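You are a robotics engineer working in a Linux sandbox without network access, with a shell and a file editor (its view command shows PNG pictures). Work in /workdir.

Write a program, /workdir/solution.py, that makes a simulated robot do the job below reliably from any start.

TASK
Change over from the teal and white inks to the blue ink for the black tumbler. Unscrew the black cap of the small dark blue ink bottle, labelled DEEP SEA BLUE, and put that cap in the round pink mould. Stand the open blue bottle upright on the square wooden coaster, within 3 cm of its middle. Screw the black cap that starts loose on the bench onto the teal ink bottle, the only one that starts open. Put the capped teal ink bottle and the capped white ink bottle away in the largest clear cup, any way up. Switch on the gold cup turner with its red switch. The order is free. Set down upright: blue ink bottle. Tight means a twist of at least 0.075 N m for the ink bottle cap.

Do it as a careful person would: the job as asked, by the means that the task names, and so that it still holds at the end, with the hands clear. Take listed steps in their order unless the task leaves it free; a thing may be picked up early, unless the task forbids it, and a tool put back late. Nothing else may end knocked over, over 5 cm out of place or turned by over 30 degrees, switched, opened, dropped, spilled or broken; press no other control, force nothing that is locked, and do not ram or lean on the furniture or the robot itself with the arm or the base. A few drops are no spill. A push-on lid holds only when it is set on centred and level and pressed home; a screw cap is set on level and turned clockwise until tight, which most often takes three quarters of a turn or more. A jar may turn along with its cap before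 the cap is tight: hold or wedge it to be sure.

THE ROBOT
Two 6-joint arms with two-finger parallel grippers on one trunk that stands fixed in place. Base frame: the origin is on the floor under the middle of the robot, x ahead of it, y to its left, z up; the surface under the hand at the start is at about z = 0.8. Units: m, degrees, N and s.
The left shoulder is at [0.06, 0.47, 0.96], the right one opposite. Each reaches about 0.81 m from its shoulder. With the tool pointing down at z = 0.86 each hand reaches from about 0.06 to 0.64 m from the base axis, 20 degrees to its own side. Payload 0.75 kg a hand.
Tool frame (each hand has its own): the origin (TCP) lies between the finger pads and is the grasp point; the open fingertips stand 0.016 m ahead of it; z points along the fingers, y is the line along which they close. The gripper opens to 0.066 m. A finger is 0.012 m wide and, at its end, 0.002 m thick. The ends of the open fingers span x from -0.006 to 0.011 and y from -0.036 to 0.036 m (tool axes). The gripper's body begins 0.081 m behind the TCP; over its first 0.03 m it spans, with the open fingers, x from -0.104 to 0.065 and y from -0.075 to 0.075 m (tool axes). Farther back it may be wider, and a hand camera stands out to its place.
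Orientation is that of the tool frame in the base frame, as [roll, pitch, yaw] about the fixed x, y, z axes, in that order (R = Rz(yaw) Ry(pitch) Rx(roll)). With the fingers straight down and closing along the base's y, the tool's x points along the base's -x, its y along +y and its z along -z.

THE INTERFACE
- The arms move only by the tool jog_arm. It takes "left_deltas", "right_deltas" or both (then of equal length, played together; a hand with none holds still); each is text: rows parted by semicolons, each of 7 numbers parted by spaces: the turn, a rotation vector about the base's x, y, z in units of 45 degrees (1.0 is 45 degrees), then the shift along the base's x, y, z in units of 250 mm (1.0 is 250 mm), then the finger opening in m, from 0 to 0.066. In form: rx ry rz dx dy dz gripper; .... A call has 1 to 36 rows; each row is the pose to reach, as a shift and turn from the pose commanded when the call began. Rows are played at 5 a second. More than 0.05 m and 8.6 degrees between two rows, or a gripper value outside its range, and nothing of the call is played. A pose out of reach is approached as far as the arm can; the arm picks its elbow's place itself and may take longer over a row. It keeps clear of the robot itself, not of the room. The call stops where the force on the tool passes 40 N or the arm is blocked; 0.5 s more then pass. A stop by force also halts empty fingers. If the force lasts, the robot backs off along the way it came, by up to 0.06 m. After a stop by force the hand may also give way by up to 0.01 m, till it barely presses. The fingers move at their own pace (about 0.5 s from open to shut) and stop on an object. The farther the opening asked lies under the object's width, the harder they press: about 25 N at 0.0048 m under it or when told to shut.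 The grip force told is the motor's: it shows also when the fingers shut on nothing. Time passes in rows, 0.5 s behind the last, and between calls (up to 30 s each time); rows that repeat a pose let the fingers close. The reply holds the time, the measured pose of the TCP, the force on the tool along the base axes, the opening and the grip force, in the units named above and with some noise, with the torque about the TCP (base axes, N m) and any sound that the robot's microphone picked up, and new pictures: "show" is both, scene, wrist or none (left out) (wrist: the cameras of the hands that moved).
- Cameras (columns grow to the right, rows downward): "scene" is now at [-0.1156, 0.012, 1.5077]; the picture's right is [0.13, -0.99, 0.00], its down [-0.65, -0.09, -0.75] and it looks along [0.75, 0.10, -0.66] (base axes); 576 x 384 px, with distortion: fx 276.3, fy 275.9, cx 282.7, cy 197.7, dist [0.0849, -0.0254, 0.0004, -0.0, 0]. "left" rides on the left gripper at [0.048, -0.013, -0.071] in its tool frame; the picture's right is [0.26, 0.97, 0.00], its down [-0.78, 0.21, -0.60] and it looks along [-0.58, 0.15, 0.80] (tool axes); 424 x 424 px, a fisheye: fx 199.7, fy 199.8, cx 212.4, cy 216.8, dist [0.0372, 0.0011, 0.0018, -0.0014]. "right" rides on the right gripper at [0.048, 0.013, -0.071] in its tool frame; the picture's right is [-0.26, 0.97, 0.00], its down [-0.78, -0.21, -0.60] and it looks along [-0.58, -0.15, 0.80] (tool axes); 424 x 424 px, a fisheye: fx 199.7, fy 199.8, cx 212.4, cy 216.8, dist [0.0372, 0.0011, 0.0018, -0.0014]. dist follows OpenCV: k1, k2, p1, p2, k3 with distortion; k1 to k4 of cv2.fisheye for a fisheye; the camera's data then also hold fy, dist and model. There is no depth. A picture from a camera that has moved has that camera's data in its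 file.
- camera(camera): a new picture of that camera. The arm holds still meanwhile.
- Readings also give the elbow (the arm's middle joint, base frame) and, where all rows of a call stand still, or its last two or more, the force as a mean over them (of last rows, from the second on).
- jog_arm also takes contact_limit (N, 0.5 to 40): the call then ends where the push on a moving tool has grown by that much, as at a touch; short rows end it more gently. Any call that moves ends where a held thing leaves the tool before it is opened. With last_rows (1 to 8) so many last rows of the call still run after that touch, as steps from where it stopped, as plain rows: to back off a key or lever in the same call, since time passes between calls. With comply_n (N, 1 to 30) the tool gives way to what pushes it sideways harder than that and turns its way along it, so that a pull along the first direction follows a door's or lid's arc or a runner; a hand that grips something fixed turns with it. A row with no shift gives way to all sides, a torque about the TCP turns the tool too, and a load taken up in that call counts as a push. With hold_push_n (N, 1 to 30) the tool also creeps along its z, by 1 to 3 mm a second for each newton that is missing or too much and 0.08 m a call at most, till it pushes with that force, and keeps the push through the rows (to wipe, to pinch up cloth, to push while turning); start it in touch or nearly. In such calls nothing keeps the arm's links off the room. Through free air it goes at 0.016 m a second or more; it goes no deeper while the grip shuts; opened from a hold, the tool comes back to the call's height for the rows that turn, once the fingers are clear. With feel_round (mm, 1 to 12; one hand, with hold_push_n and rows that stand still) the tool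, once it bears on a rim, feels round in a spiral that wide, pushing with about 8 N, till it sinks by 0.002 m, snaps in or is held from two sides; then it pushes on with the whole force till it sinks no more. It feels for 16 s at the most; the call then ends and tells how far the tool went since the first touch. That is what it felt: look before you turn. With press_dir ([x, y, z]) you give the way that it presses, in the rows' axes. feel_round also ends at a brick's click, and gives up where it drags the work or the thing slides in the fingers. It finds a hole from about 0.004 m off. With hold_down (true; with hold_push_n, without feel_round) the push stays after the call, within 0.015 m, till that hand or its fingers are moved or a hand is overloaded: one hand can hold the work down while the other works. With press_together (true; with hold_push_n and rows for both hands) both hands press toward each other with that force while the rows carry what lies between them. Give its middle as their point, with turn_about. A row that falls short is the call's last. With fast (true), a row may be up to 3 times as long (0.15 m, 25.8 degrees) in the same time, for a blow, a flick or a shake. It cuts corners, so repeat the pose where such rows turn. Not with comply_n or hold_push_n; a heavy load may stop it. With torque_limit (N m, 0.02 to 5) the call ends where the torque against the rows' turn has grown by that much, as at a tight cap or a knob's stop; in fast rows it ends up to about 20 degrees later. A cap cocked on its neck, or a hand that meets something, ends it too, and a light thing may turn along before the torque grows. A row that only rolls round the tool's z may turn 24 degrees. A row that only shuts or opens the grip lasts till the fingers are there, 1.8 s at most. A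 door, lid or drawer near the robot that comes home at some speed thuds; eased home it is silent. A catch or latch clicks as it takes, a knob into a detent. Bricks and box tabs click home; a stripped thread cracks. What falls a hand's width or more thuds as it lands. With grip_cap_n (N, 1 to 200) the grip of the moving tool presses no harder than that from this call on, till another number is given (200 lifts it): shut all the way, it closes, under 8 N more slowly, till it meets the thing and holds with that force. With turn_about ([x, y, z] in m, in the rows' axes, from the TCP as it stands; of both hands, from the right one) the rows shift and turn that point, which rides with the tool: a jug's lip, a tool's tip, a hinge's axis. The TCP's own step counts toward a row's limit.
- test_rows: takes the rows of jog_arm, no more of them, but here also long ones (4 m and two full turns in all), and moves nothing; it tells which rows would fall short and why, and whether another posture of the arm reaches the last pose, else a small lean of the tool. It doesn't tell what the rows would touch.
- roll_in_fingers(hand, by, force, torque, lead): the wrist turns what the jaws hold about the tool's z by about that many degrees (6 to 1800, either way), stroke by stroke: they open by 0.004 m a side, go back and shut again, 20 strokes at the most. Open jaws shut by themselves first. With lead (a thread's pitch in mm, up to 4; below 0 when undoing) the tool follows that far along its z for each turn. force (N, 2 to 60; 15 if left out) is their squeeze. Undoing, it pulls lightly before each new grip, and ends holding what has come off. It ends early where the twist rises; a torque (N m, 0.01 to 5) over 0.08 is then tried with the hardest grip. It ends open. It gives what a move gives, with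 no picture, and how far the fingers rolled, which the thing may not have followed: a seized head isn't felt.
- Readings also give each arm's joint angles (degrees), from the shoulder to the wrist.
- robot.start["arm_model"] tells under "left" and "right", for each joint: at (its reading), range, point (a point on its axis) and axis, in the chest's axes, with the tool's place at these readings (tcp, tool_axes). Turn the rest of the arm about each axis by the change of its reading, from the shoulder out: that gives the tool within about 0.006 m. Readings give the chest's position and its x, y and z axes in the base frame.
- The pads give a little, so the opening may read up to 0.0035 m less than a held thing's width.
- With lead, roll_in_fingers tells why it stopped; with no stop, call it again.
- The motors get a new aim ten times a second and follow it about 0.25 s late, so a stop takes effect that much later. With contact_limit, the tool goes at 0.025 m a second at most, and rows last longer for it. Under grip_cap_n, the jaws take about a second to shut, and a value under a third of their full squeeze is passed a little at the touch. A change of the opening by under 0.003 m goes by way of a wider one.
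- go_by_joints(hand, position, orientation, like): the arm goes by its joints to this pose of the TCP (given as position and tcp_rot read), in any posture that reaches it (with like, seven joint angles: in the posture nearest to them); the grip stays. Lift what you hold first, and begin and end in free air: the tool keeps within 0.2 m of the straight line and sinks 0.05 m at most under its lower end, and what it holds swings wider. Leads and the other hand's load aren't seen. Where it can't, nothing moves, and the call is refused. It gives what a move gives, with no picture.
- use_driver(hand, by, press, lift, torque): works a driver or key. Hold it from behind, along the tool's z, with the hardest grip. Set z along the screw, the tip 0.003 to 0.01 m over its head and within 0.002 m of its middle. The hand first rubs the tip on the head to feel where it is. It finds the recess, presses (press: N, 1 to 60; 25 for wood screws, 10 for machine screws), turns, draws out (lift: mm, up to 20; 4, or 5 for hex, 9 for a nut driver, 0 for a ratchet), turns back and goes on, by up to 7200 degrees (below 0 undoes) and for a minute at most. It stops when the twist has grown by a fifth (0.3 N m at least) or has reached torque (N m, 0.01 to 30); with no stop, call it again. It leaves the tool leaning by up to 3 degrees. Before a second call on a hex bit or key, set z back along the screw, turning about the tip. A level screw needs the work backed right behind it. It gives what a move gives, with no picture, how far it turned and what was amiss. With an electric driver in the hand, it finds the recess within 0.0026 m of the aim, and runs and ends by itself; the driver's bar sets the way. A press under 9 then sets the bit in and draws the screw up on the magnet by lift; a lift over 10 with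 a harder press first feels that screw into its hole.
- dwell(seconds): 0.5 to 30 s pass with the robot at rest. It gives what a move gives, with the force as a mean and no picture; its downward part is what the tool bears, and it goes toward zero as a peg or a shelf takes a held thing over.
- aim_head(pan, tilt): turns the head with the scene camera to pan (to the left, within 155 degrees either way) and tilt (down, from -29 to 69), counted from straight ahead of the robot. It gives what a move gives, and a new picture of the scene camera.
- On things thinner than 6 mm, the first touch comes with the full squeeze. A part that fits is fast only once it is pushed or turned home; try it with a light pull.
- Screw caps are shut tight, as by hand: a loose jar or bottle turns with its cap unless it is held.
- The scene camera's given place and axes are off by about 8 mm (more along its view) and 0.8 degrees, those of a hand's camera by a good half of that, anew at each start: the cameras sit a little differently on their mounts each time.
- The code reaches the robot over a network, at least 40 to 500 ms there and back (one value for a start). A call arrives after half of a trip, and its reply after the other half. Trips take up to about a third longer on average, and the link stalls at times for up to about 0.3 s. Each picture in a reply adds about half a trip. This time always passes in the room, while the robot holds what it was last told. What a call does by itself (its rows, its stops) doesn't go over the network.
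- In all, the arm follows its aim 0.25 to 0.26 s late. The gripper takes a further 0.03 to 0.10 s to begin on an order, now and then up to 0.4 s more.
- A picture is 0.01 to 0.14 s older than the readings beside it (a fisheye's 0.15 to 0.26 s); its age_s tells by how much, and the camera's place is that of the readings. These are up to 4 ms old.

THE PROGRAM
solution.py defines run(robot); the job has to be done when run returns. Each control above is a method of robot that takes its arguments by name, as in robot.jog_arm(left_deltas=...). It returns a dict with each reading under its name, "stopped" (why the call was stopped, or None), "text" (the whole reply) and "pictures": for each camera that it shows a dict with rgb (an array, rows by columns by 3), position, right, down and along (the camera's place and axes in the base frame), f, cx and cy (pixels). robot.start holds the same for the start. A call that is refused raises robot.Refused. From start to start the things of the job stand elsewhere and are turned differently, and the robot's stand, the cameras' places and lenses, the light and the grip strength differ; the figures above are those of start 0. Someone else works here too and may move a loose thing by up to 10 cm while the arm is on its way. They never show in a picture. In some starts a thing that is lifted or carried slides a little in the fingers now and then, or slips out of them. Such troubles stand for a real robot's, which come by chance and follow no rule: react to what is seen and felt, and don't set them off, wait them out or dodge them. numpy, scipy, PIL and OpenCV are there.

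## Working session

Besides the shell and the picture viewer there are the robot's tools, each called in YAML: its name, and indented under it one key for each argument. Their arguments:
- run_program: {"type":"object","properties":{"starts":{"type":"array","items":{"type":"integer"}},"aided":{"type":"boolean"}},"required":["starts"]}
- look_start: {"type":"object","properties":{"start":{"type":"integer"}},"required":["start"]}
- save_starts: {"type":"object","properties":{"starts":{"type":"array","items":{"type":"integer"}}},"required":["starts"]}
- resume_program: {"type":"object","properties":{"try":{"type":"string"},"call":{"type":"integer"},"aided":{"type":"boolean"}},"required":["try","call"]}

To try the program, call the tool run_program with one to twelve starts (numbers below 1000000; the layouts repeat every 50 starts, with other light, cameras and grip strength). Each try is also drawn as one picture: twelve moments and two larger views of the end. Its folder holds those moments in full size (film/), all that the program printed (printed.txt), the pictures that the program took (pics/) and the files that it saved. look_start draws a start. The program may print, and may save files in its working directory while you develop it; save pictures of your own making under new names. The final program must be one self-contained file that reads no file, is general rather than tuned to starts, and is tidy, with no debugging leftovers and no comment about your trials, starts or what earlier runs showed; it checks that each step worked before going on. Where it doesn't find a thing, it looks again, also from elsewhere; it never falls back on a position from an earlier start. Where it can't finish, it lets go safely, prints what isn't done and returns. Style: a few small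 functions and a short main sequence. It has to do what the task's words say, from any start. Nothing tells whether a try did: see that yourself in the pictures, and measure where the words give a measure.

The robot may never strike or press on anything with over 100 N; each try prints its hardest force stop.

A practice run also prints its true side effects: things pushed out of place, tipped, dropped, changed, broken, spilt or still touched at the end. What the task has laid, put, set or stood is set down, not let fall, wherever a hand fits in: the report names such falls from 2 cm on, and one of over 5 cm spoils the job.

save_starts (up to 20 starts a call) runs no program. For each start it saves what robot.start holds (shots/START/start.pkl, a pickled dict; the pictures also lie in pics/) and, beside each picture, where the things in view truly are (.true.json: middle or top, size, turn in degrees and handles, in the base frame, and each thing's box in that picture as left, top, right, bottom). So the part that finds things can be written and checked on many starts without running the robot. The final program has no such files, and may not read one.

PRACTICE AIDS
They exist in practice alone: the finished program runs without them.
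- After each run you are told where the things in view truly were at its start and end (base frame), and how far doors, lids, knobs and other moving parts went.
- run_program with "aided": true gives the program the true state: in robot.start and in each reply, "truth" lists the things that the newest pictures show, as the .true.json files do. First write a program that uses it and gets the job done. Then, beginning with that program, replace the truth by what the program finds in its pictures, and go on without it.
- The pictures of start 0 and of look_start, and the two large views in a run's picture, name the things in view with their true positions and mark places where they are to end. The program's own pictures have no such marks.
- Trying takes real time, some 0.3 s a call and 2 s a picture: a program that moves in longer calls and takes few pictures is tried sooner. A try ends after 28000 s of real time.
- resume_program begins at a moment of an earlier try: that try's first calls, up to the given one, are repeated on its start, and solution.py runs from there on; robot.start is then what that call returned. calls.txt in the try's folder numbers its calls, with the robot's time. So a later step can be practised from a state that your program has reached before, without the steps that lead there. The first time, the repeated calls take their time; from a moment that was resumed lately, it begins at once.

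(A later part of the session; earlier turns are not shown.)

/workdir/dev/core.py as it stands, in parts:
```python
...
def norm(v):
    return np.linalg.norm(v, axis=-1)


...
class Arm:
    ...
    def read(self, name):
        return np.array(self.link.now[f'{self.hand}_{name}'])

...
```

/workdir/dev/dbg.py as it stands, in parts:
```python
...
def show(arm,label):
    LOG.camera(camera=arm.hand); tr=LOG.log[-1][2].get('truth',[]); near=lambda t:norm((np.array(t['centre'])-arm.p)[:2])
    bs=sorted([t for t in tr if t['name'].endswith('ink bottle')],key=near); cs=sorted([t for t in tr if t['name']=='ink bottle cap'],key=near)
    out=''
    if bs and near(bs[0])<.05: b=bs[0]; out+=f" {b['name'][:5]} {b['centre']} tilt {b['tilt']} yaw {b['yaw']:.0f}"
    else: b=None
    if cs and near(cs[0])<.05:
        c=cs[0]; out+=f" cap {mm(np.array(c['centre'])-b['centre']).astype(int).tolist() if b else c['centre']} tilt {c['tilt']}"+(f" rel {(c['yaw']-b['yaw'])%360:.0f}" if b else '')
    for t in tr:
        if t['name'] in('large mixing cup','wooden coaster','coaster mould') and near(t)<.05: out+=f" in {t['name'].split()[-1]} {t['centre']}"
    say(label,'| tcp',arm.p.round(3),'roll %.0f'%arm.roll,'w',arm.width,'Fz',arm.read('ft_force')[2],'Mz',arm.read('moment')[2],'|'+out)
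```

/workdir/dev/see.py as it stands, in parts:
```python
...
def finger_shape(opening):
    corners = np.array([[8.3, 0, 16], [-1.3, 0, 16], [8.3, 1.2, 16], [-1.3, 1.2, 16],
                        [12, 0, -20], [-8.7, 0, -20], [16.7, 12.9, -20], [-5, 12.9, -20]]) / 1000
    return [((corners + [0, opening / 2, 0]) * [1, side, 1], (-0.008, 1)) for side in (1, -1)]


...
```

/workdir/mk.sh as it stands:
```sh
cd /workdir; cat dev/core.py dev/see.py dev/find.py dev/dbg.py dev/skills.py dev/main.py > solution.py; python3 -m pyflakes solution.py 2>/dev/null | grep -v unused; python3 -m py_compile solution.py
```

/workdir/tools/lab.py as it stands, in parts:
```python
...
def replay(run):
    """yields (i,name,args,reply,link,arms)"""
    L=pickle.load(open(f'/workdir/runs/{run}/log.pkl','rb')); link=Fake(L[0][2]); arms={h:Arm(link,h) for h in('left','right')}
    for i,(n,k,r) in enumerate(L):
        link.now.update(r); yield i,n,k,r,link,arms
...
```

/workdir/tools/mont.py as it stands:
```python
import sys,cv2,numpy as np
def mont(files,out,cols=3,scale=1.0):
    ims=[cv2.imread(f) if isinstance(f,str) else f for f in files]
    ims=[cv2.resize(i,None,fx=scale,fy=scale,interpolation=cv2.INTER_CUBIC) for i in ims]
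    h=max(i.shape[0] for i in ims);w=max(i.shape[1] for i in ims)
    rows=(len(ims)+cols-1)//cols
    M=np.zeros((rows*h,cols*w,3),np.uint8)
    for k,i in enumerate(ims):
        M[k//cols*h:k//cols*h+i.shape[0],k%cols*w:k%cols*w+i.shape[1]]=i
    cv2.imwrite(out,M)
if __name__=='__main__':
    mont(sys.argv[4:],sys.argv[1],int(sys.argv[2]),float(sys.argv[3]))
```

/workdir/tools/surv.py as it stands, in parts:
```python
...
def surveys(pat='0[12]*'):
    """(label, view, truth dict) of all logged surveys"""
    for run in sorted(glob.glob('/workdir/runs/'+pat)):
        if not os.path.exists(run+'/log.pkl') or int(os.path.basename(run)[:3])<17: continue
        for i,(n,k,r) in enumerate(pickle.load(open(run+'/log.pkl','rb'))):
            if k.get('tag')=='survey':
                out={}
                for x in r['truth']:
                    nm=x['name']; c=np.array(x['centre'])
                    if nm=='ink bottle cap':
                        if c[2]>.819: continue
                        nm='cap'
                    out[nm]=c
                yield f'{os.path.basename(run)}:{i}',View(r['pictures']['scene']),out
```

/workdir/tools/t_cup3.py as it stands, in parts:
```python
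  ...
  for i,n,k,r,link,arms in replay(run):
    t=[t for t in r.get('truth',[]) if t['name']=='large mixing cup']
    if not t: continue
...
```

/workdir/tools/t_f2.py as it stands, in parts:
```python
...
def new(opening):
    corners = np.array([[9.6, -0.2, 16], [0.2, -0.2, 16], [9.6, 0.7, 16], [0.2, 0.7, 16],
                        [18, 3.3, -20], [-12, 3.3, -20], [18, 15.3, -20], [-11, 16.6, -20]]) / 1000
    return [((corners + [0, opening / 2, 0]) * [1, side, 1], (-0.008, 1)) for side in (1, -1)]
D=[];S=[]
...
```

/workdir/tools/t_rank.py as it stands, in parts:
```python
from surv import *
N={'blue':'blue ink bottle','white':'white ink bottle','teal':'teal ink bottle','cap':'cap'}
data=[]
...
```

```bash
cd /workdir && python3 - <<'EOF'
s=open('dev/see.py').read()
a=s.index("    corners = np.array([[8.3"); b=s.index("    return [((corners + [0, opening")
s=s[:a]+'''    corners = np.array([[9.6, -0.2, 16], [0.2, -0.2, 16], [9.6, 0.7, 16], [0.2, 0.7, 16],
                        [18, 3.3, -20], [-12, 3.3, -20], [18, 15.3, -20], [-11, 16.6, -20]]) / 1000
'''+s[b:]
open('dev/see.py','w').write(s)
EOF
cd tools; cat > events.py <<'EOF'
# slides in the fingers (by truth: held thing relative to the TCP) and things moved far from both hands
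from lab import *
for run in sorted(glob.glob('/workdir/runs/'+sys.argv[1]+'_*')):
  run=os.path.basename(run); last={}; prev={}; ev=[]; wl={}
  for i,n,k,r,link,arms in replay(run):
    if n=='jog_arm':
        for h,a in arms.items():
            if h+'_deltas' in k:
                o=float(k[h+'_deltas'].split()[-1])
                if o>0: prev.pop(h,None); wl.pop(h,None)
                else:
                    if h in wl and abs(a.width-wl[h])>.0012: ev.append(f'[{i}] {h} width {wl[h]}->{a.width}')
                    wl[h]=a.width
                a.opening=o
    for t in r.get('truth',[]):
        c=np.array(t['centre']); nm=t['name']
        if nm in('blue ink bottle','white ink bottle','teal ink bottle','large mixing cup','wooden coaster','coaster mould'):
            if nm in last and norm(c-last[nm])>.02 and c[2]<.86 and last[nm][2]<.86 and not any(a.opening==0 for a in arms.values() if 'bottle' in nm): ev.append(f'[{i}] {nm} {last[nm]}->{c}')
            last[nm]=c
    if n=='camera' and k['camera']!='scene':
        a=arms[k['camera']]
        if a.opening==0 and a.width>.005:
            cs=[t for t in r.get('truth',[]) if t['name']=='ink bottle cap' and norm(np.array(t['centre'])-a.p)<.035]
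            if cs:
                z=(a.p-cs[0]['centre'])[2]*1000; tl=cs[0].get('tilt',0); h=a.hand
                if h in prev and (abs(z-prev[h][0])>4 or abs(tl-prev[h][1])>3): ev.append(f'[{i}] {h} {k.get("tag","")} z {prev[h][0]:.0f}->{z:.0f} tilt {prev[h][1]}->{tl}')
                prev[h]=z,tl
  print(run,'; '.join(ev))
EOF
python3 events.py '02[23]' | cut -c1-420
```

```text
022_start0 
022_start1 
022_start2 
022_start3 
022_start4 
022_start6 
022_start7 [37] left above z 1->-0 tilt 46->42
022_start8 
023_start10 
023_start11 
023_start12 [27] left above z 1->-1 tilt 0->4
023_start13 
023_start2 
023_start3 
023_start6 
023_start7 [106] right  z 2->2 tilt 2->6
023_start8 
023_start9 
```

```bash
cd /workdir; cat mk.sh; wc -l dev/*.py; cat dev/core.py
```

```text
cd /workdir; cat dev/core.py dev/see.py dev/find.py dev/dbg.py dev/skills.py dev/main.py > solution.py; python3 -m pyflakes solution.py 2>/dev/null | grep -v unused; python3 -m py_compile solution.py
  104 dev/arm.py
   38 dev/base.py
   85 dev/cam.py
  219 dev/core.py
   38 dev/dbg.py
   27 dev/e1.py
   29 dev/e10.py
   57 dev/e11.py
   27 dev/e12.py
   36 dev/e13.py
   39 dev/e14.py
   16 dev/e2.py
   19 dev/e3.py
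   17 dev/e4.py
   14 dev/e5.py
   14 dev/e6.py
   16 dev/e7.py
   14 dev/e8.py
   37 dev/e9.py
  103 dev/find.py
   21 dev/kin.py
  193 dev/main.py
  131 dev/see.py
  217 dev/skills.py
 1511 total
import copy
import warnings

import cv2
import numpy as np
from scipy.spatial.transform import Rotation as Rot

BENCH = 0.8
UP = np.array([0.0, 0.0, 1.0])
LEVEL = np.eye(3)[:2]
WIDE = 0.066

WRIST, REACH = 0.2, 0.592
JOINTS = [0, 1, 3, 4, 5, 6]
STIFFNESS = np.array([43, 265, 227, 10, 37, 10.4])
SLACK = np.radians([0.13, 0.4, 0.4, 0.08, 0.13, 0.12])
SAG = np.radians([0, -0.1, -0.38, 0, 0, 0])


class Trouble(Exception):
    """A step did not work."""


def need(condition, otherwise):
    if not condition:
        raise Trouble(otherwise)


def norm(v):
    return np.linalg.norm(v, axis=-1)


def turn(vector):
    """Rotation matrix of a rotation vector in degrees."""
    return Rot.from_rotvec(vector, degrees=True).as_matrix()


def angle(a, b):
    """Rotation vector in radians that takes the axes b to the axes a."""
    return Rot.from_matrix(a @ b.T).as_rotvec()


def between(start, end, pace, degrees):
    """Even steps from one pose to another, none of them longer than asked."""
    shift, twist = end[0] - start[0], np.degrees(angle(end[1], start[1]))
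    count = int(np.ceil(max(norm(shift) / pace, norm(twist) / degrees, 1)))
    return [(start[0] + t * shift, turn(t * twist) @ start[1]) for t in np.arange(1, count + 1) / count]


class Link:
    """The robot's controls, with the newest value of every reading."""

    def __init__(self, robot):
        self.robot, self.now = robot, dict(robot.start)

    def call(self, control, **arguments):
        try:
            reply = getattr(self.robot, control)(**arguments)
        except self.robot.Refused as refusal:
            raise Trouble(f'{control} was refused: {refusal}')
        self.now.update(reply)
        return reply


class Arm:
    """One arm. Its commands lead the wanted pose by the sag and friction of the soft joints."""

    def __init__(self, link, hand):
        self.link, self.hand = link, hand
        model, chest = link.now['arm_model'][hand], link.now['chest position']
        self.zero = np.radians(model['at'])[JOINTS]
        self.points = np.array(model['point'])[JOINTS] + chest
        self.hinges = np.array(model['axis'])[JOINTS]
        self.hinges /= norm(self.hinges)[:, None]
        self.tool = np.array(model['tcp']) + chest, Rot.from_matrix(np.array(model['tool_axes']).T).as_matrix()
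        self.shoulder = self.points[1]
        self.slack, self.sag = SLACK.copy(), SAG.copy()
        self.lean = np.zeros(3)
        self.aim, self.opening = (self.p, self.R), WIDE
        self.mount = (link.now['pictures'][hand]['position'] - self.p) @ self.R

    def read(self, name):
        return np.array(self.link.now[f'{self.hand}_{name}'])

    @property
    def p(self):
        return self.read('position')

    @property
    def R(self):
        return self.leaning(self.p) @ Rot.from_euler('xyz', self.read('tcp_rot'), degrees=True).as_matrix()

    @property
    def width(self):
        return float(self.read('gripper_width'))

    @property
    def holds(self):
        return self.opening == 0 and self.width > 0.005

    @property
    def q(self):
        return self.solve(self.p, self.R, np.radians(self.read('joint angles'))[JOINTS])

    @property
    def roll(self):
        """The wrist's turn about the tool's z, clockwise seen from behind."""
        return np.degrees(self.q[5]) * np.sign(self.hinges[5] @ self.tool[1][:, 2])

    def span(self, p):
        return norm((p - self.shoulder)[..., :2])

    def heading(self, p):
        return np.degrees(np.arctan2(*(p - self.shoulder)[1::-1]))

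    def leaning(self, p):
        """The turn from the tool's axes as read to its true ones. It swings round with the arm."""
        return turn(turn(UP * self.heading(p)) @ self.lean)

    def learn_lean(self, R):
        """Takes note that something upright is seen with the axes R."""
        self.lean = np.degrees(angle(R.T @ self.leaning(self.p), np.eye(3))) @ turn(UP * self.heading(self.p))

    def tilt_for(self, p):
        """The least tilt away from the shoulder with which the tool reaches p."""
        tilts = np.radians(np.arange(61))
        wrist = np.hypot(self.span(p) - WRIST * np.sin(tilts), p[2] - self.shoulder[2] + WRIST * np.cos(tilts))
        need(wrist.min() <= REACH, f'a place is too far for the {self.hand} arm')
        return float(np.argmax(wrist <= REACH))

    def axes(self, p, roll, tilt=0.0):
        """Tool axes at p: pointing down, tilted away from the shoulder, rolled about itself."""
        return Rot.from_euler('ZYZ', [self.heading(p), 180 - tilt, roll], degrees=True).as_matrix()

    def forward(self, q):
        R, t, hinges, points = np.eye(3), np.zeros(3), [], []
        for hinge, point, Q in zip(self.hinges, self.points, turn(self.hinges * np.degrees(q - self.zero)[:, None])):
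            hinges.append(R @ hinge)
            points.append(R @ point + t)
            t, R = t + R @ (point - Q @ point), R @ Q
        p = R @ self.tool[0] + t
        return p, R @ self.tool[1], np.vstack([np.cross(hinges, p - points).T, np.transpose(hinges)])

    def solve(self, p, R, q):
        R = self.leaning(p).T @ R
        for _ in range(30):
            p0, R0, J = self.forward(q)
            error = np.r_[p - p0, angle(R, R0)]
            if np.abs(error).max() < 1e-6:
                break
            step = np.linalg.solve(J.T @ J + 1e-6 * np.eye(6), J.T @ error)
            q = q + step * min(1, 0.3 / np.abs(step).max())
        return q

    def lead(self, q, way, push=0.0):
        """The command that brings joints going this way to q, where the tool pushes down with so many newtons."""
        p, R, J = self.forward(q)
        load = np.radians([0, self.span(p - WRIST * R[:, 2]), 0, 0, 0, 0])
        return self.forward(q + self.sag - 2.7 * load + way * (self.slack + 1.7 * load) - push * J[2] / STIFFNESS)[:2]

    def play(self, poses, **options):
        p0, R0 = self.aim
        rows = [[*np.degrees(angle(R, R0)) / 45, *(p - p0) / 0.25, self.opening] for p, R in poses]
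        options[self.hand + '_deltas'] = '; '.join(' '.join(f'{v:.6f}' for v in row) for row in rows)
        reply = self.link.call('jog_arm', **options)
        self.aim = self.lead(self.q, 0) if reply['stopped'] else poses[-1]
        return reply

    def step(self, p, R, pace=0.03, push=0.0, learn=True):
        path, poses, way = [self.q], [], np.zeros(6)
        for pose in between((self.p, self.R), (p, R), pace, 6):
            path.append(self.solve(*pose, path[-1]))
        for i, q in enumerate(path):
            ahead = (path[min(i + 2, len(path) - 1)] - path[max(min(i - 1, len(path) - 4), 0)]) / np.radians(0.05)
            way = way + np.clip(np.clip(ahead, -1, 1) - way, -0.7, 0.7)
            poses.append(self.lead(q, way, push * (i > 0)))
        way = np.clip(ahead, -1, 1)
        poses += [self.lead(q, way, push)] * 2 + [self.lead(q, way * (1 if push else 0.3), push)]
        poses = [pose for a, b in zip([self.aim] + poses, poses) for pose in between(a, b, 0.048, 8.3)]
        for i in range(0, len(poses), 36):
            need(not self.play(poses[i:i + 36])['stopped'], f'the {self.hand} arm was stopped on its way')
        miss = (q - self.q) * (np.abs(way) == 1) / 4
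        if learn and np.abs(miss).max() < np.radians(0.3):
            self.sag = np.clip(self.sag + miss, SAG - SLACK, SAG + SLACK)
            self.slack = np.clip(self.slack + miss * way, 0.2 * SLACK, 2 * SLACK)

    def move(self, p, R=None, within=0.003, tries=3, pace=0.03):
        R = self.R if R is None else R
        for _ in range(tries):
            self.step(p, R, pace)
            if norm(self.p - p) < within and norm(angle(self.R, R)) < 0.015:
                break

    def spin(self, degrees, rise=0.0, rate=20, **options):
        p, R = self.aim
        count = int(np.ceil(abs(degrees) / rate)) or 1
        turns = [(p + UP * rise * t, R @ turn(UP * degrees * t)) for t in np.arange(1, count + 1) / count]
        return self.play(turns + turns[-1:], **options)

    def swing(self, p, R, like):
        """Goes by the joints, for a change of posture in free air."""
        R = self.leaning(p).T @ R
        with warnings.catch_warnings():
            warnings.simplefilter('ignore')
            orientation = Rot.from_matrix(R).as_euler('xyz', degrees=True).tolist()
        self.link.call('go_by_joints', hand=self.hand, position=p.tolist(), orientation=orientation, like=like)
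        self.aim = p, R

    def grip(self, opening):
        if opening != self.opening:
            self.opening = opening
            self.play([self.aim] * 4)
        return self.width

    def look(self):
        view = View(self.link.call('camera', camera=self.hand)['pictures'][self.hand])
        view.position, view.axes = self.p + self.R @ self.mount, self.leaning(self.p) @ view.axes
        return view
```

```bash
cd /workdir; cat dev/see.py; cat dev/find.py; cat dev/dbg.py
```

```text
class View:
    """A picture with its camera."""

    def __init__(self, picture):
        self.rgb = picture['rgb'].astype(np.float32)
        self.grey = self.rgb.mean(2)
        self.position = np.array(picture['position'])
        self.axes = Rot.from_matrix(np.transpose([picture['right'], picture['down'], picture['along']])).as_matrix()
        self.focus = np.array([picture['f'], picture.get('fy', picture['f'])])
        self.middle = np.array([picture['cx'], picture['cy']])
        self.dist = np.array(picture['dist'], float)

    def project(self, points):
        local = (points - self.position) @ self.axes
        radius = norm(local[..., :2]) + 1e-12
        if len(self.dist) == 4:
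            t, terms = np.arctan2(radius, local[..., 2]), self.dist[::-1]
        else:
            t, terms = np.minimum(radius / np.maximum(local[..., 2], 1e-6), 1.6), self.dist[[4, 1, 0]]
        return local[..., :2] * (t * np.polyval([*terms, 1], t * t) / radius)[..., None] * self.focus + self.middle


def slide(views, p, pixels, axes=LEVEL):
    """Where p gets to along these axes (rows) when its images move by so many pixels."""
    def images(points):
        return np.hstack([view.project(points) for view in views])

    goal = images(p) + np.ravel(pixels)
    for _ in range(5):
        p = p + np.linalg.lstsq((images(p + 1e-4 * axes) - images(p)).T / 1e-4, goal - images(p), rcond=None)[0] @ axes
    return p


def sample(image, uv):
    uv = uv.astype(np.float32)
    return cv2.remap(image, uv[..., 0], uv[..., 1], cv2.INTER_CUBIC)


def lathe(*rings, shown=(-1, 1)):
    """A convex part from rings (height, radius), and the heights between which its outline shows."""
    a = np.linspace(0, 2 * np.pi, 32, endpoint=False)
    return np.vstack([np.c_[r * np.cos(a), r * np.sin(a), np.full(32, z)] for z, r in rings]), shown


def cap_shape(z):
    return [lathe((z, 0.0105), (z + 0.013, 0.0105), (z + 0.016, 0.007)),
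            lathe((z + 0.016, 0.0056), (z + 0.033, 0.0051), (z + 0.034, 0.0047))]


def finger_shape(opening):
    corners = np.array([[9.6, -0.2, 16], [0.2, -0.2, 16], [9.6, 0.7, 16], [0.2, 0.7, 16],
                        [18, 3.3, -20], [-12, 3.3, -20], [18, 15.3, -20], [-11, 16.6, -20]]) / 1000
    return [((corners + [0, opening / 2, 0]) * [1, side, 1], (-0.008, 1)) for side in (1, -1)]


BODY = [lathe((0.005, 0.0129), (0.026, 0.0129), shown=(-1, 0.025))]
SHAPES = {'cap': cap_shape(0), 'white': cap_shape(0.056), 'blue': cap_shape(0.056) + BODY,
          'teal': [lathe((0.0695, 0.0028), (0.086, 0.0015))] + BODY}


def outline(view, shape, p, R, spacing=1.5):
    """Points along a shape's silhouette, in its own frame, with their outward normals in the picture."""
    flat = [view.project(p + corners @ R.T).astype(np.float32) for corners, _ in shape]
    hulls = [cv2.convexHull(uv, returnPoints=False)[:, 0] for uv in flat]
    points, normals = [], []
    for i, (corners, (low, high)) in enumerate(shape):
        ring = np.r_[hulls[i], hulls[i][0]]
        sides = np.diff(flat[i][ring], axis=0)
        lengths = norm(sides) + 1e-9
        at = np.interp(np.arange(0, lengths.sum(), spacing), np.r_[0, lengths.cumsum()], np.arange(len(ring)))
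        k = np.minimum(at.astype(int), len(ring) - 2)
        P = corners[ring[k]] + (at - k)[:, None] * (corners[ring[k + 1]] - corners[ring[k]])
        keep = (P[:, 2] >= low) & (P[:, 2] <= high)
        for j in set(range(len(shape))) - {i}:
            other = flat[j][hulls[j]]
            keep &= [cv2.pointPolygonTest(other, uv, True) < -0.5 for uv in view.project(p + P @ R.T).tolist()]
        points.append(P[keep])
        normals.append((sides[k, ::-1] * [1, -1] / lengths[k, None])[keep])
    return np.vstack(points), np.vstack(normals)


def edges(view, uv, normals, reach):
    """How far along each normal the picture goes from dark to bright (px), and how clearly (0 to 1)."""
    t = np.arange(-reach - 1.5, reach + 1.6, 0.5)
    grey = sample(view.grey, uv[:, None] + normals[:, None] * t[:, None])
    rise, t = (grey[:, 4:] - grey[:, :-4]) / (grey.max(1, keepdims=True) + 30), t[2:-2]
    k = 1 + np.argmax((rise * np.exp(-0.5 * (t / reach) ** 2))[:, 1:-1], axis=1)
    a, b, c = (rise[np.arange(len(k)), k + i] for i in (-1, 0, 1))
    return t[k] - 0.2 + 0.25 * np.clip((c - a) / np.maximum(2 * b - a - c, 1e-6), -2, 2), np.clip(b / 0.25, 0, 1)


def fit(views, shape, p, R=np.eye(3), shift=0.02, tilt=(4, 4, 0.01), reaches=(5, 4, 3, 2, 2)):
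    """Moves a dark shape onto its silhouette. Gives its place, its axes and the share of its outline that shows.

    shift (m) and tilt (degrees) tell how unsure the given pose is, along and about its own axes."""
    firm = 0.7 / np.r_[np.broadcast_to(shift, 3), np.broadcast_to(tilt, 3)]
    x = np.zeros(6)

    def pose(y):
        return p + R @ y[:3], R @ turn(y[3:])

    for reach in reaches:
        found = []
        for view in views:
            P, normals = outline(view, shape, *pose(x))
            if len(P) < 8:
                return p, R, 0.0
            uv = np.array([view.project(q + P @ Q.T) for q, Q in map(pose, x + 1e-5 * np.eye(7, 6, -1))])
            found.append(np.c_[((uv[1:] - uv[0]) * normals).sum(2).T / 1e-5, np.transpose(edges(view, uv[0], normals, reach))])
        found = np.vstack(found)
        J, gap, clear, step = found[:, :6], found[:, 6], found[:, 7], np.zeros(6)
        for scale in np.array([1, 0.6, 0.4, 0.25]) * reach:
            weighted = J.T * (clear / (1 + ((gap - J @ step) / scale) ** 2)) ** 2
            step = np.linalg.solve(weighted @ J + np.diag(firm ** 2), weighted @ gap - firm ** 2 * x)
        x = x + step
    return *pose(x), float(np.mean(clear * (np.abs(gap - J @ step) < 1)))


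def match(view, shape, p, R=np.eye(3), span=16, contrast=0.3):
    """Slides a shape's outline over the picture. Gives the best shift in pixels and how well it matches there."""
    P, normals = outline(view, shape, p, R, spacing=2)
    if len(P) < 8:
        return np.zeros(2), 0.0
    shifts = np.mgrid[-span:span + 1, -span:span + 1].reshape(2, -1).T
    uv = view.project(p + P @ R.T) + shifts[:, None]
    inside, outside = sample(view.grey, uv - 1.5 * normals), sample(view.grey, uv + 1.5 * normals)
    steps = np.clip((outside - inside) / (outside + 30) / contrast, -0.5, 1)
    scores = np.nansum(steps, 1) / np.maximum(np.isfinite(steps).sum(1), 0.7 * len(P))
    return shifts[scores.argmax()], scores.max()



def cap_rings(z):
    return [(z, 0.0105, 0.85), (z + 0.013, 0.0105, 0.85), (z + 0.016, 0.0056, 0.85), (z + 0.034, 0.005, 0.85)]


# A cap, a capped and an open bottle from afar, as rings: height, radius, how much darker than the bench.
LOOKS = [cap_rings(0),
         [(0, 0.0138, 0.35), (0.043, 0.0138, 0.3), (0.055, 0.008, 0.4), *cap_rings(0.056)],
         [(0, 0.0138, 0.45), (0.043, 0.0138, 0.45), (0.055, 0.008, 0.25), (0.069, 0.007, 0.25), (0.07, 0.003, 0.7), (0.086, 0.0015, 0.7)]]
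CUP = [lathe((0, 0.033), (0.09, 0.041))]


def level_grid(step, middle=(0.39, 0, BENCH), half=(0.18, 0.5)):
    xs, ys = (m + step * np.arange(-round(h / step), round(h / step) + 1) for m, h in zip(middle, np.broadcast_to(half, 2)))
    return np.stack([*np.meshgrid(xs, ys, indexing='ij'), np.full((len(xs), len(ys)), middle[2])], -1)


def paint(view, rings, p):
    """How a thing at p would darken the 41 by 41 pixels round the point 0.04 above its foot."""
    canvas, rings = np.zeros((164, 164), np.float32), np.array(rings)
    for z in np.arange(0, rings[-1, 0], 0.002):
        radius, dark = (np.interp(z, rings[:, 0], rings[:, i]) for i in (1, 2))
        uv = view.project(p + lathe((z, radius))[0]) - view.project(p + UP * 0.04)
        cv2.fillConvexPoly(canvas, np.rint(uv * 4 + 81.5).astype(np.int32), dark)
    return cv2.GaussianBlur(cv2.resize(canvas, (41, 41), interpolation=cv2.INTER_AREA), None, 0.7)


def small_things(view):
    """The small dark things on the bench. For each: its fit and its foot as any of the LOOKS, and how dark its body is."""
    around = cv2.morphologyEx(cv2.GaussianBlur(view.grey, None, 1), cv2.MORPH_CLOSE, np.ones((19, 19)))
    cells = level_grid(0.002, (0.39, 0, BENCH + 0.04), (0.19, 0.42)).reshape(-1, 3)
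    u, v = np.clip(np.rint(view.project(cells)).astype(int), 34, np.array(around.shape[::-1]) - 35).T
    open_bench = cv2.erode(around, np.ones((13, 13))) > 0.55 * np.median(around[v, u])
    dark = (1 - view.grey / (around + 1)) * open_bench * (np.ptp(view.rgb, axis=2) < 0.22 * around)
    things = []
    for _ in range(12):
        k = cv2.GaussianBlur(dark, None, 2)[v, u].argmax()
        patch, guesses = dark[v[k] - 34:v[k] + 35, u[k] - 34:u[k] + 35], []
        for rings in LOOKS:
            image = paint(view, rings, cells[k] - UP * 0.04)
            covers = cv2.dilate(image, np.ones((3, 3)))[6:-6, 6:-6][::-1, ::-1] > 0.2
            gain = np.where(covers, 2 * cv2.matchTemplate(patch, image, cv2.TM_CCORR) - (image ** 2).sum(), -99)
            row, column = np.unravel_index(gain.argmax(), gain.shape)
            foot = slide([view], cells[k], [column - 14, row - 14]) - UP * 0.04
            guesses.append((gain.max(), foot, patch[row:row + 41, column:column + 41], image))
        _, _, under, image = guesses[1]
        body = np.percentile(under[(image > 0.15) & (cv2.dilate(image, np.ones((3, 3))) < 0.45)], [20, 90]) @ [-0.5, 1]
        gain, foot, under, image = max(guesses, key=lambda guess: guess[0])
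        under[cv2.dilate(image, np.ones((5, 5))) > 0.15] = 0
        if gain > 4 and foot[0] < 0.55:
            things.append(([guess[0] for guess in guesses], [guess[1] for guess in guesses], body))
    return things


def search(view, shape, cells, step, contrast=0.3):
    """The place among these cells, so far apart, at which a shape's outline matches best, and how well."""
    middle = shape[0][0].mean(0)

    def near(p, reach):
        span = int(norm(view.project(p + middle + reach * LEVEL) - view.project(p + middle)).max()) + 2
        pixels, score = match(view, shape, p, span=span, contrast=contrast)
        return slide([view], p + middle, pixels) - middle, score
    rough = sorted((near(p, 0.6 * step) for p in cells.reshape(-1, 3)), key=lambda found: -found[1])
    return max((near(p, 0.003) for p, _ in rough[:3]), key=lambda found: found[1])


def balanced(view):
    """The picture's colours as shares of the bench's."""
    rgb = sample(view.rgb, view.project(level_grid(0.01))).reshape(-1, 3)
    return view.rgb / np.median(rgb[rgb.mean(1) > 0.6 * np.percentile(rgb, 90)], 0)


def find_cup(view, cells, step):
    """The large clear cup is a little darker than the bench, so what is dark or coloured is left out."""
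    rgb, faint = balanced(view), copy.copy(view)
    faint.grey = np.where((rgb.mean(2) > 0.45) & (np.ptp(rgb, axis=2) < 0.22), cv2.GaussianBlur(view.grey, None, 0.6), np.nan)
    return search(faint, CUP, cells, step, 0.06)


def find_colour(view, tint, size, grid):
    """The middle of a coloured patch of this size in a level grid, and how much of the patch shows."""
    rgb = sample(balanced(view), view.project(grid))
    patch = tint(*np.moveaxis(rgb / (rgb.max(-1, keepdims=True) + 0.01), -1, 0)) & (rgb.max(-1) > 0.25)
    patch, n = cv2.medianBlur(patch.astype(np.float32), 3), size / norm(grid[0, 1] - grid[0, 0])
    score = cv2.GaussianBlur(patch, None, 0.3 * n) - cv2.GaussianBlur(patch, None, 0.7 * n)
    peak = grid[np.unravel_index(score.argmax(), score.shape)]
    points = grid[(patch > 0) & (norm(grid - peak) < 0.75 * size)]
    if len(points) > 8:
        peak = np.r_[cv2.minAreaRect(points[:, :2].astype(np.float32))[0], peak[2]]
    return peak, score.max() / 0.55


def pink(r, g, b):
    return np.minimum(r, b) - g > 0.07


def wood(r, g, b):
    return (r - b > 0.25) & (g - b > 0.1) & (g > 0.6)


def red(r, g, b):
    return (g < 0.58) & (b < 0.58) & (g - b < 0.2) & (r > 0.9)

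import pickle, time
np.set_printoptions(precision=4,suppress=True,linewidth=200)
class Log:
    def __init__(s,robot):
        s.robot=robot; s.start=robot.start; s.Refused=robot.Refused; s.log=[('start',{},robot.start)]; s.out=open('debug.txt','w'); s.clock=0
        global LOG; LOG=s
    def __getattr__(s,name):
        def f(**k):
            r=getattr(s.robot,name)(**k); s.log.append((name,k,r)); s.clock=r.get('clock',s.clock)
            if r.get('stopped'): say('STOP',name,r['stopped'])
            for key in r:
                if 'sound' in key or 'heard' in key: say('SOUND',key,r[key])
            return r
        return f
    def dump(s): pickle.dump(s.log,open('log.pkl','wb')); s.out.close()
def say(*a): print('[%d %.0fs]'%(len(LOG.log)-1,LOG.clock),*a,file=LOG.out,flush=True)
def tag(t,**k): LOG.log[-1][1].update(tag=t,**k)
def mm(v): return np.round(np.asarray(v)*1000,1)
def T(n,near=None):
    for nm,k,r in LOG.log[::-1]:
        c=[t for t in r.get('truth',[]) if t['name']==n and (near is None or near(np.array(t['centre'])))]
        if c: return c[0]
NAMES={'blue':'blue ink bottle','white':'white ink bottle','teal':'teal ink bottle','cap':'ink bottle cap'}
def truth(name,p):
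    t=T(NAMES[name],lambda c:norm((c-p)[:2])<.04)
    return t and ('true',mm(np.array(t['centre'])-p)[:2].tolist())
def show(arm,label):
    LOG.camera(camera=arm.hand); tr=LOG.log[-1][2].get('truth',[]); near=lambda t:norm((np.array(t['centre'])-arm.p)[:2])
    bs=sorted([t for t in tr if t['name'].endswith('ink bottle')],key=near); cs=sorted([t for t in tr if t['name']=='ink bottle cap'],key=near)
    out=''
    if bs and near(bs[0])<.05: b=bs[0]; out+=f" {b['name'][:5]} {b['centre']} tilt {b['tilt']} yaw {b['yaw']:.0f}"
    else: b=None
    if cs and near(cs[0])<.05:
        c=cs[0]; out+=f" cap {mm(np.array(c['centre'])-b['centre']).astype(int).tolist() if b else c['centre']} tilt {c['tilt']}"+(f" rel {(c['yaw']-b['yaw'])%360:.0f}" if b else '')
    for t in tr:
        if t['name'] in('large mixing cup','wooden coaster','coaster mould') and near(t)<.05: out+=f" in {t['name'].split()[-1]} {t['centre']}"
    say(label,'| tcp',arm.p.round(3),'roll %.0f'%arm.roll,'w',arm.width,'Fz',arm.read('ft_force')[2],'Mz',arm.read('moment')[2],'|'+out)
```

```bash
cd /workdir; cat dev/skills.py
```

```text
HOVER, CARRY = BENCH + 0.13, BENCH + 0.19
CAP_FOOT, CAP_GRIP, BODY_GRIP = 0.056, 0.0185, 0.045
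CAP_WIDTH, BODY_WIDTH = 0.021, 0.028
FINGER_BULK = [(0.016, (-0.006, 0.011), (0, 0.003)), (-0.005, (-0.007, 0.014), (0, 0.009)), (-0.02, (-0.009, 0.018), (0, 0.014)),
               (-0.045, (-0.015, 0.035), (0, 0.026)), (-0.07, (-0.02, 0.04, 0.07), (-0.01, 0.03))]


def at(p, z):
    return np.array([p[0], p[1], z])


def park(arm):
    spot = arm.shoulder + [0.24, 0, 0.16]
    if norm(arm.p - spot) > 0.04:
        arm.lean = np.zeros(3)
        arm.swing(spot, arm.axes(spot, 0), [0, -20, 0, 90, 0, 109, 0])


def see_fingers(views, p, R, opening, span, tilt):
    """Where a hand that is thought to be at p, R shows in these views."""
    shape, tips = finger_shape(opening), R[:, 2] * 0.012
    pixels = [match(view, shape, p, R, span)[0] for view in views]
    p = slide(views, p + tips, pixels, np.eye(3) if len(views) > 1 else views[0].axes.T[:2]) - tips
    return fit(views, shape, p, R, 0.01, tilt, (10, 8, 6, 4, 3, 2, 2))


def calibrate(arm):
    """Finds where the hand's camera truly sits, by the fingertips in its picture."""
    p, _, score = see_fingers([arm.look()], arm.p, arm.R, WIDE, 26, 0.01)
    say('calib', arm.hand, mm((arm.p - p) @ arm.R), round(score, 2))
    arm.mount = arm.mount + (arm.p - p) @ arm.R


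def roll_to(arm, roll):
    if abs(roll - arm.roll) > 4:
        arm.spin(roll - arm.roll)


def travel(arm, p, roll=None, tilt=0.0, within=0.004):
    """Rises first, goes across, and only then comes down to p."""
    height = max(p[2], min(arm.p[2], CARRY))
    for spot in (at(arm.p, height), at(p, height), p):
        if norm(spot - arm.p) > 0.008 or spot is p:
            arm.move(spot, arm.axes(spot, arm.roll, max(tilt, arm.tilt_for(spot))), within if spot is p else 0.015, 2)
    if roll is not None:
        roll_to(arm, roll)


def locate(arm, name, p, roll, tilt=0.0):
    """Finds an upright thing near p and measures it from two sides, and by it how the hand truly leans."""
    shape = SHAPES[name]
    arm.grip(WIDE)
    for half in (0.05, 0.02):
        travel(arm, at(p, HOVER), roll - np.copysign(90, roll), tilt)
        views = [arm.look()]
        tag('locate', name=name, p=p)
        p, score = search(views[0], shape, level_grid(0.02, p, half))
        say('search', name, p, round(score, 2))
        need(score > 0.5, f'the {name} was not seen')
        if norm((p - arm.p)[:2]) < 0.015:
            break
    roll_to(arm, roll)
    views.append(arm.look())
    tag('locate2', name=name, p=p)
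    p, R, _ = fit(views[:1], shape, p, shift=(0.02, 0.02, 0.002), tilt=(2, 2, 0.01))
    p, R, score = fit(views, shape, p, R, reaches=(10, 8, 6, 4, 3, 2, 2))
    dark = max(match(view, BODY, p, R, 1)[1] for view in views) > 0.58
    p = arm.p + R.T @ (p - arm.p)
    say('locate', p, 'seen lean', Rot.from_matrix(R).as_rotvec(degrees=True).round(1), 'score', round(score, 2), 'dark', dark, truth(name, p))
    need(score > 0.5 and abs(p[2] - BENCH) < 0.015 and (name == 'cap' or dark == (name != 'white')), f'the {name} was not seen')
    arm.learn_lean(R)
    return p


def track(arm, name, p):
    q, _, score = fit([arm.look()], SHAPES[name], p, shift=(0.005, 0.005, 0.0003), tilt=0.01, reaches=(8, 6, 4, 3, 2, 2))
    say('  track drift', mm(q - p), 'off', mm(arm.p - q), round(score, 2))
    need(score > 0.4, f'the {name} is no longer where it was')
    return q


def descend(arm, name, p, heights, roll, tilt=0.0):
    for height in heights:
        arm.step(p + UP * height, arm.axes(p, roll, tilt), 0.01)
        p = track(arm, name, p)
    for _ in range(2):
        if norm((arm.p - p)[:2]) > 0.0015:
            arm.step(p + UP * heights[-1], arm.axes(p, roll, tilt))
            p = track(arm, name, p)
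    return p


def free_roll(arm, p, opening, others, liked):
    """The roll at which the fingers at p keep farthest from the other things, given as (foot, radius)."""
    hand = np.array([[x, side * (opening / 2 + y), z] for side in (1, -1) for z, xs, ys in FINGER_BULK for x in xs for y in ys])

    def room(roll):
        points = p + hand @ arm.axes(p, roll).T
        points = points[points[:, 2] < BENCH + 0.1]
        return min([0.02] + [norm((points - q)[:, :2]).min() - radius for q, radius in others]) - 1e-5 * abs(roll - liked)
    return max(range(-160, 161, 10), key=room)


def take(arm, name, p, height, width, roll, tilt=0.0):
    """Grips a measured thing with the TCP so high above its foot."""
    arm.grip(width + 0.016)
    p = descend(arm, name, p, height + np.array([0.035, 0.012, 0.004, 0]), roll, tilt)
    arm.foot = (p - arm.p) @ arm.R * [1, 0, 1]
    arm.grip(0)
    say('take', name, 'roll', roll, 'width', arm.width, 'foot', mm(arm.foot), 'force', arm.read('gripper_force'))
    show(arm, 'taken')
    need(abs(arm.width - width + 0.002) < 0.004, f'the {name} was not gripped well')
    return p


def touch_down(arm, p, R):
    """Lowers the held thing until it is borne, which is about where its foot gets to p."""
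    p = p - R @ arm.foot
    arm.step(p + UP * 0.012, R, 0.01, learn=False)
    need(arm.holds, 'a thing slipped out of the fingers')
    for height in (-0.006, -0.012, -0.018):
        arm.step(p + UP * height, R, 0.004, learn=False)
        say('  touch', mm(height), mm(arm.p - p))
        if arm.p[2] > p[2] + height + 0.003:
            return
    raise Trouble('a thing could not be set down')


def let_go(arm, top=HOVER):
    arm.step(arm.p, arm.R, learn=False)
    arm.grip(arm.width + 0.013)
    arm.move(arm.p + UP * 0.035, within=0.01, tries=1, pace=0.01)
    travel(arm, at(arm.p, max(top, arm.p[2])), within=0.02)


def hangs(arm):
    """Lifts a bottle's cap a little. If the bottle comes along, it stays the same in the hand's picture."""
    before = arm.look()
    tag('hangs0')
    u, v = np.rint(before.project(arm.p + arm.R[:, 2] * 0.04)).astype(int)
    arm.move(arm.p + UP * 0.035, tries=1, pace=0.006)
    alike = cv2.matchTemplate(arm.look().grey[v - 20:v + 20, u - 20:u + 20], before.grey[v - 16:v + 16, u - 16:u + 16], cv2.TM_CCOEFF_NORMED).max()
    tag('hangs')
    say('hangs', round(alike, 2))
    show(arm, 'lifted')
    return alike > 0.75


def hand_over(turner, holder):
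    """Brings the bottle up between the arms, where the other hand takes it by the body."""
    side = np.sign(turner.shoulder[1])
    travel(turner, np.array([0.42, 0.12 * side, 1.045]), -120 * side)
    need(turner.holds, 'the bottle slipped out of the fingers')
    body = turner.p + turner.R @ turner.foot + UP * 0.025
    want = holder.axes(body, 0, 90)
    ahead, offset, twist = want[:, 2], np.zeros(3), np.eye(3)
    holder.grip(0)
    holder.swing(body - ahead * 0.1, want, [abs(holder.heading(body)), 0, 0, 130, 0, -40, 0])
    for opening, gap, span, rolls in ((0, 0.065, 75, (120, 65)), (WIDE, 0.05, 8, (65, 120))):
        holder.opening = opening
        holder.move(body - ahead * gap - offset, twist.T @ want, tries=2)
        views = []
        for roll in rolls:
            roll_to(turner, -roll * side)
            views.append(turner.look())
            tag('hold', opening=opening)
        p, R, score = see_fingers(views, holder.p + offset, twist @ holder.R, opening, span, (6, 1, 6))
        offset, twist = p - holder.p, R @ holder.R.T
        say('holder seen', mm(offset @ want), (np.degrees(angle(R, holder.R)) @ want).round(1), round(score, 2))
        need(score > 0.4, 'the other hand was not seen')
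    need(turner.width > CAP_WIDTH - 0.003, 'the bottle slid in the fingers')
    holder.move(body + ahead * 0.004 - offset, twist.T @ want, within=0.0015, pace=0.015)
    holder.grip(0)
    show(turner, f'held {holder.width}')
    tag('held')
    need(abs(holder.width - BODY_WIDTH + 0.003) < 0.004, 'the bottle was not gripped well by its body')


def hand_back(holder):
    holder.grip(WIDE)
    holder.move(holder.p - holder.R[:, 2] * 0.09, within=0.02, pace=0.02)
    park(holder)


def above(arm, p, height, roll, finder):
    """Goes over a thing near p by the hand's camera, and gives its place."""
    for _ in range(4):
        travel(arm, at(p - arm.axes(p, roll)[:, 0] * 0.035, height), roll)
        view = arm.look()
        tag('above', p=p)
        p, score = finder(view, p)
        say('above', p, round(score, 2))
        need(score > 0.45, 'a place to set something down was not seen')
        if norm((p - view.position)[:2]) < 0.035:
            return p
    raise Trouble('a place to set something down could not be reached')


def into_cup(arm, cup, roll):
    """Stands the held bottle in the cup, by the wall that lies on the narrow side of the hand."""
    cup = above(arm, cup, CARRY, roll, lambda view, p: find_cup(view, level_grid(0.03, p, 0.12)))
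    side = -arm.axes(cup, roll)[:, 0]
    for height, out in ((0.105, 0.015), (0.07, 0.019), (0.035, 0.019)):
        R = arm.axes(cup, roll, arm.tilt_for(cup + side * out + UP * (height + arm.foot[2])))
        arm.step(cup + side * out + UP * height - R @ arm.foot, R, 0.015)
        view = arm.look()
        tag('cup', p=cup)
        seen, score = find_cup(view, level_grid(0.01, cup, 0.01))
        say('  cup', mm(seen - cup), round(score, 2))
        cup = seen if score > 0.45 else cup
    touch_down(arm, cup + side * 0.017 + UP * 0.002, arm.axes(cup, roll, arm.tilt_for(cup + side * 0.02 + UP * 0.09)))
    show(arm, 'in cup')
    let_go(arm)
    show(arm, 'let go')
    return cup
```

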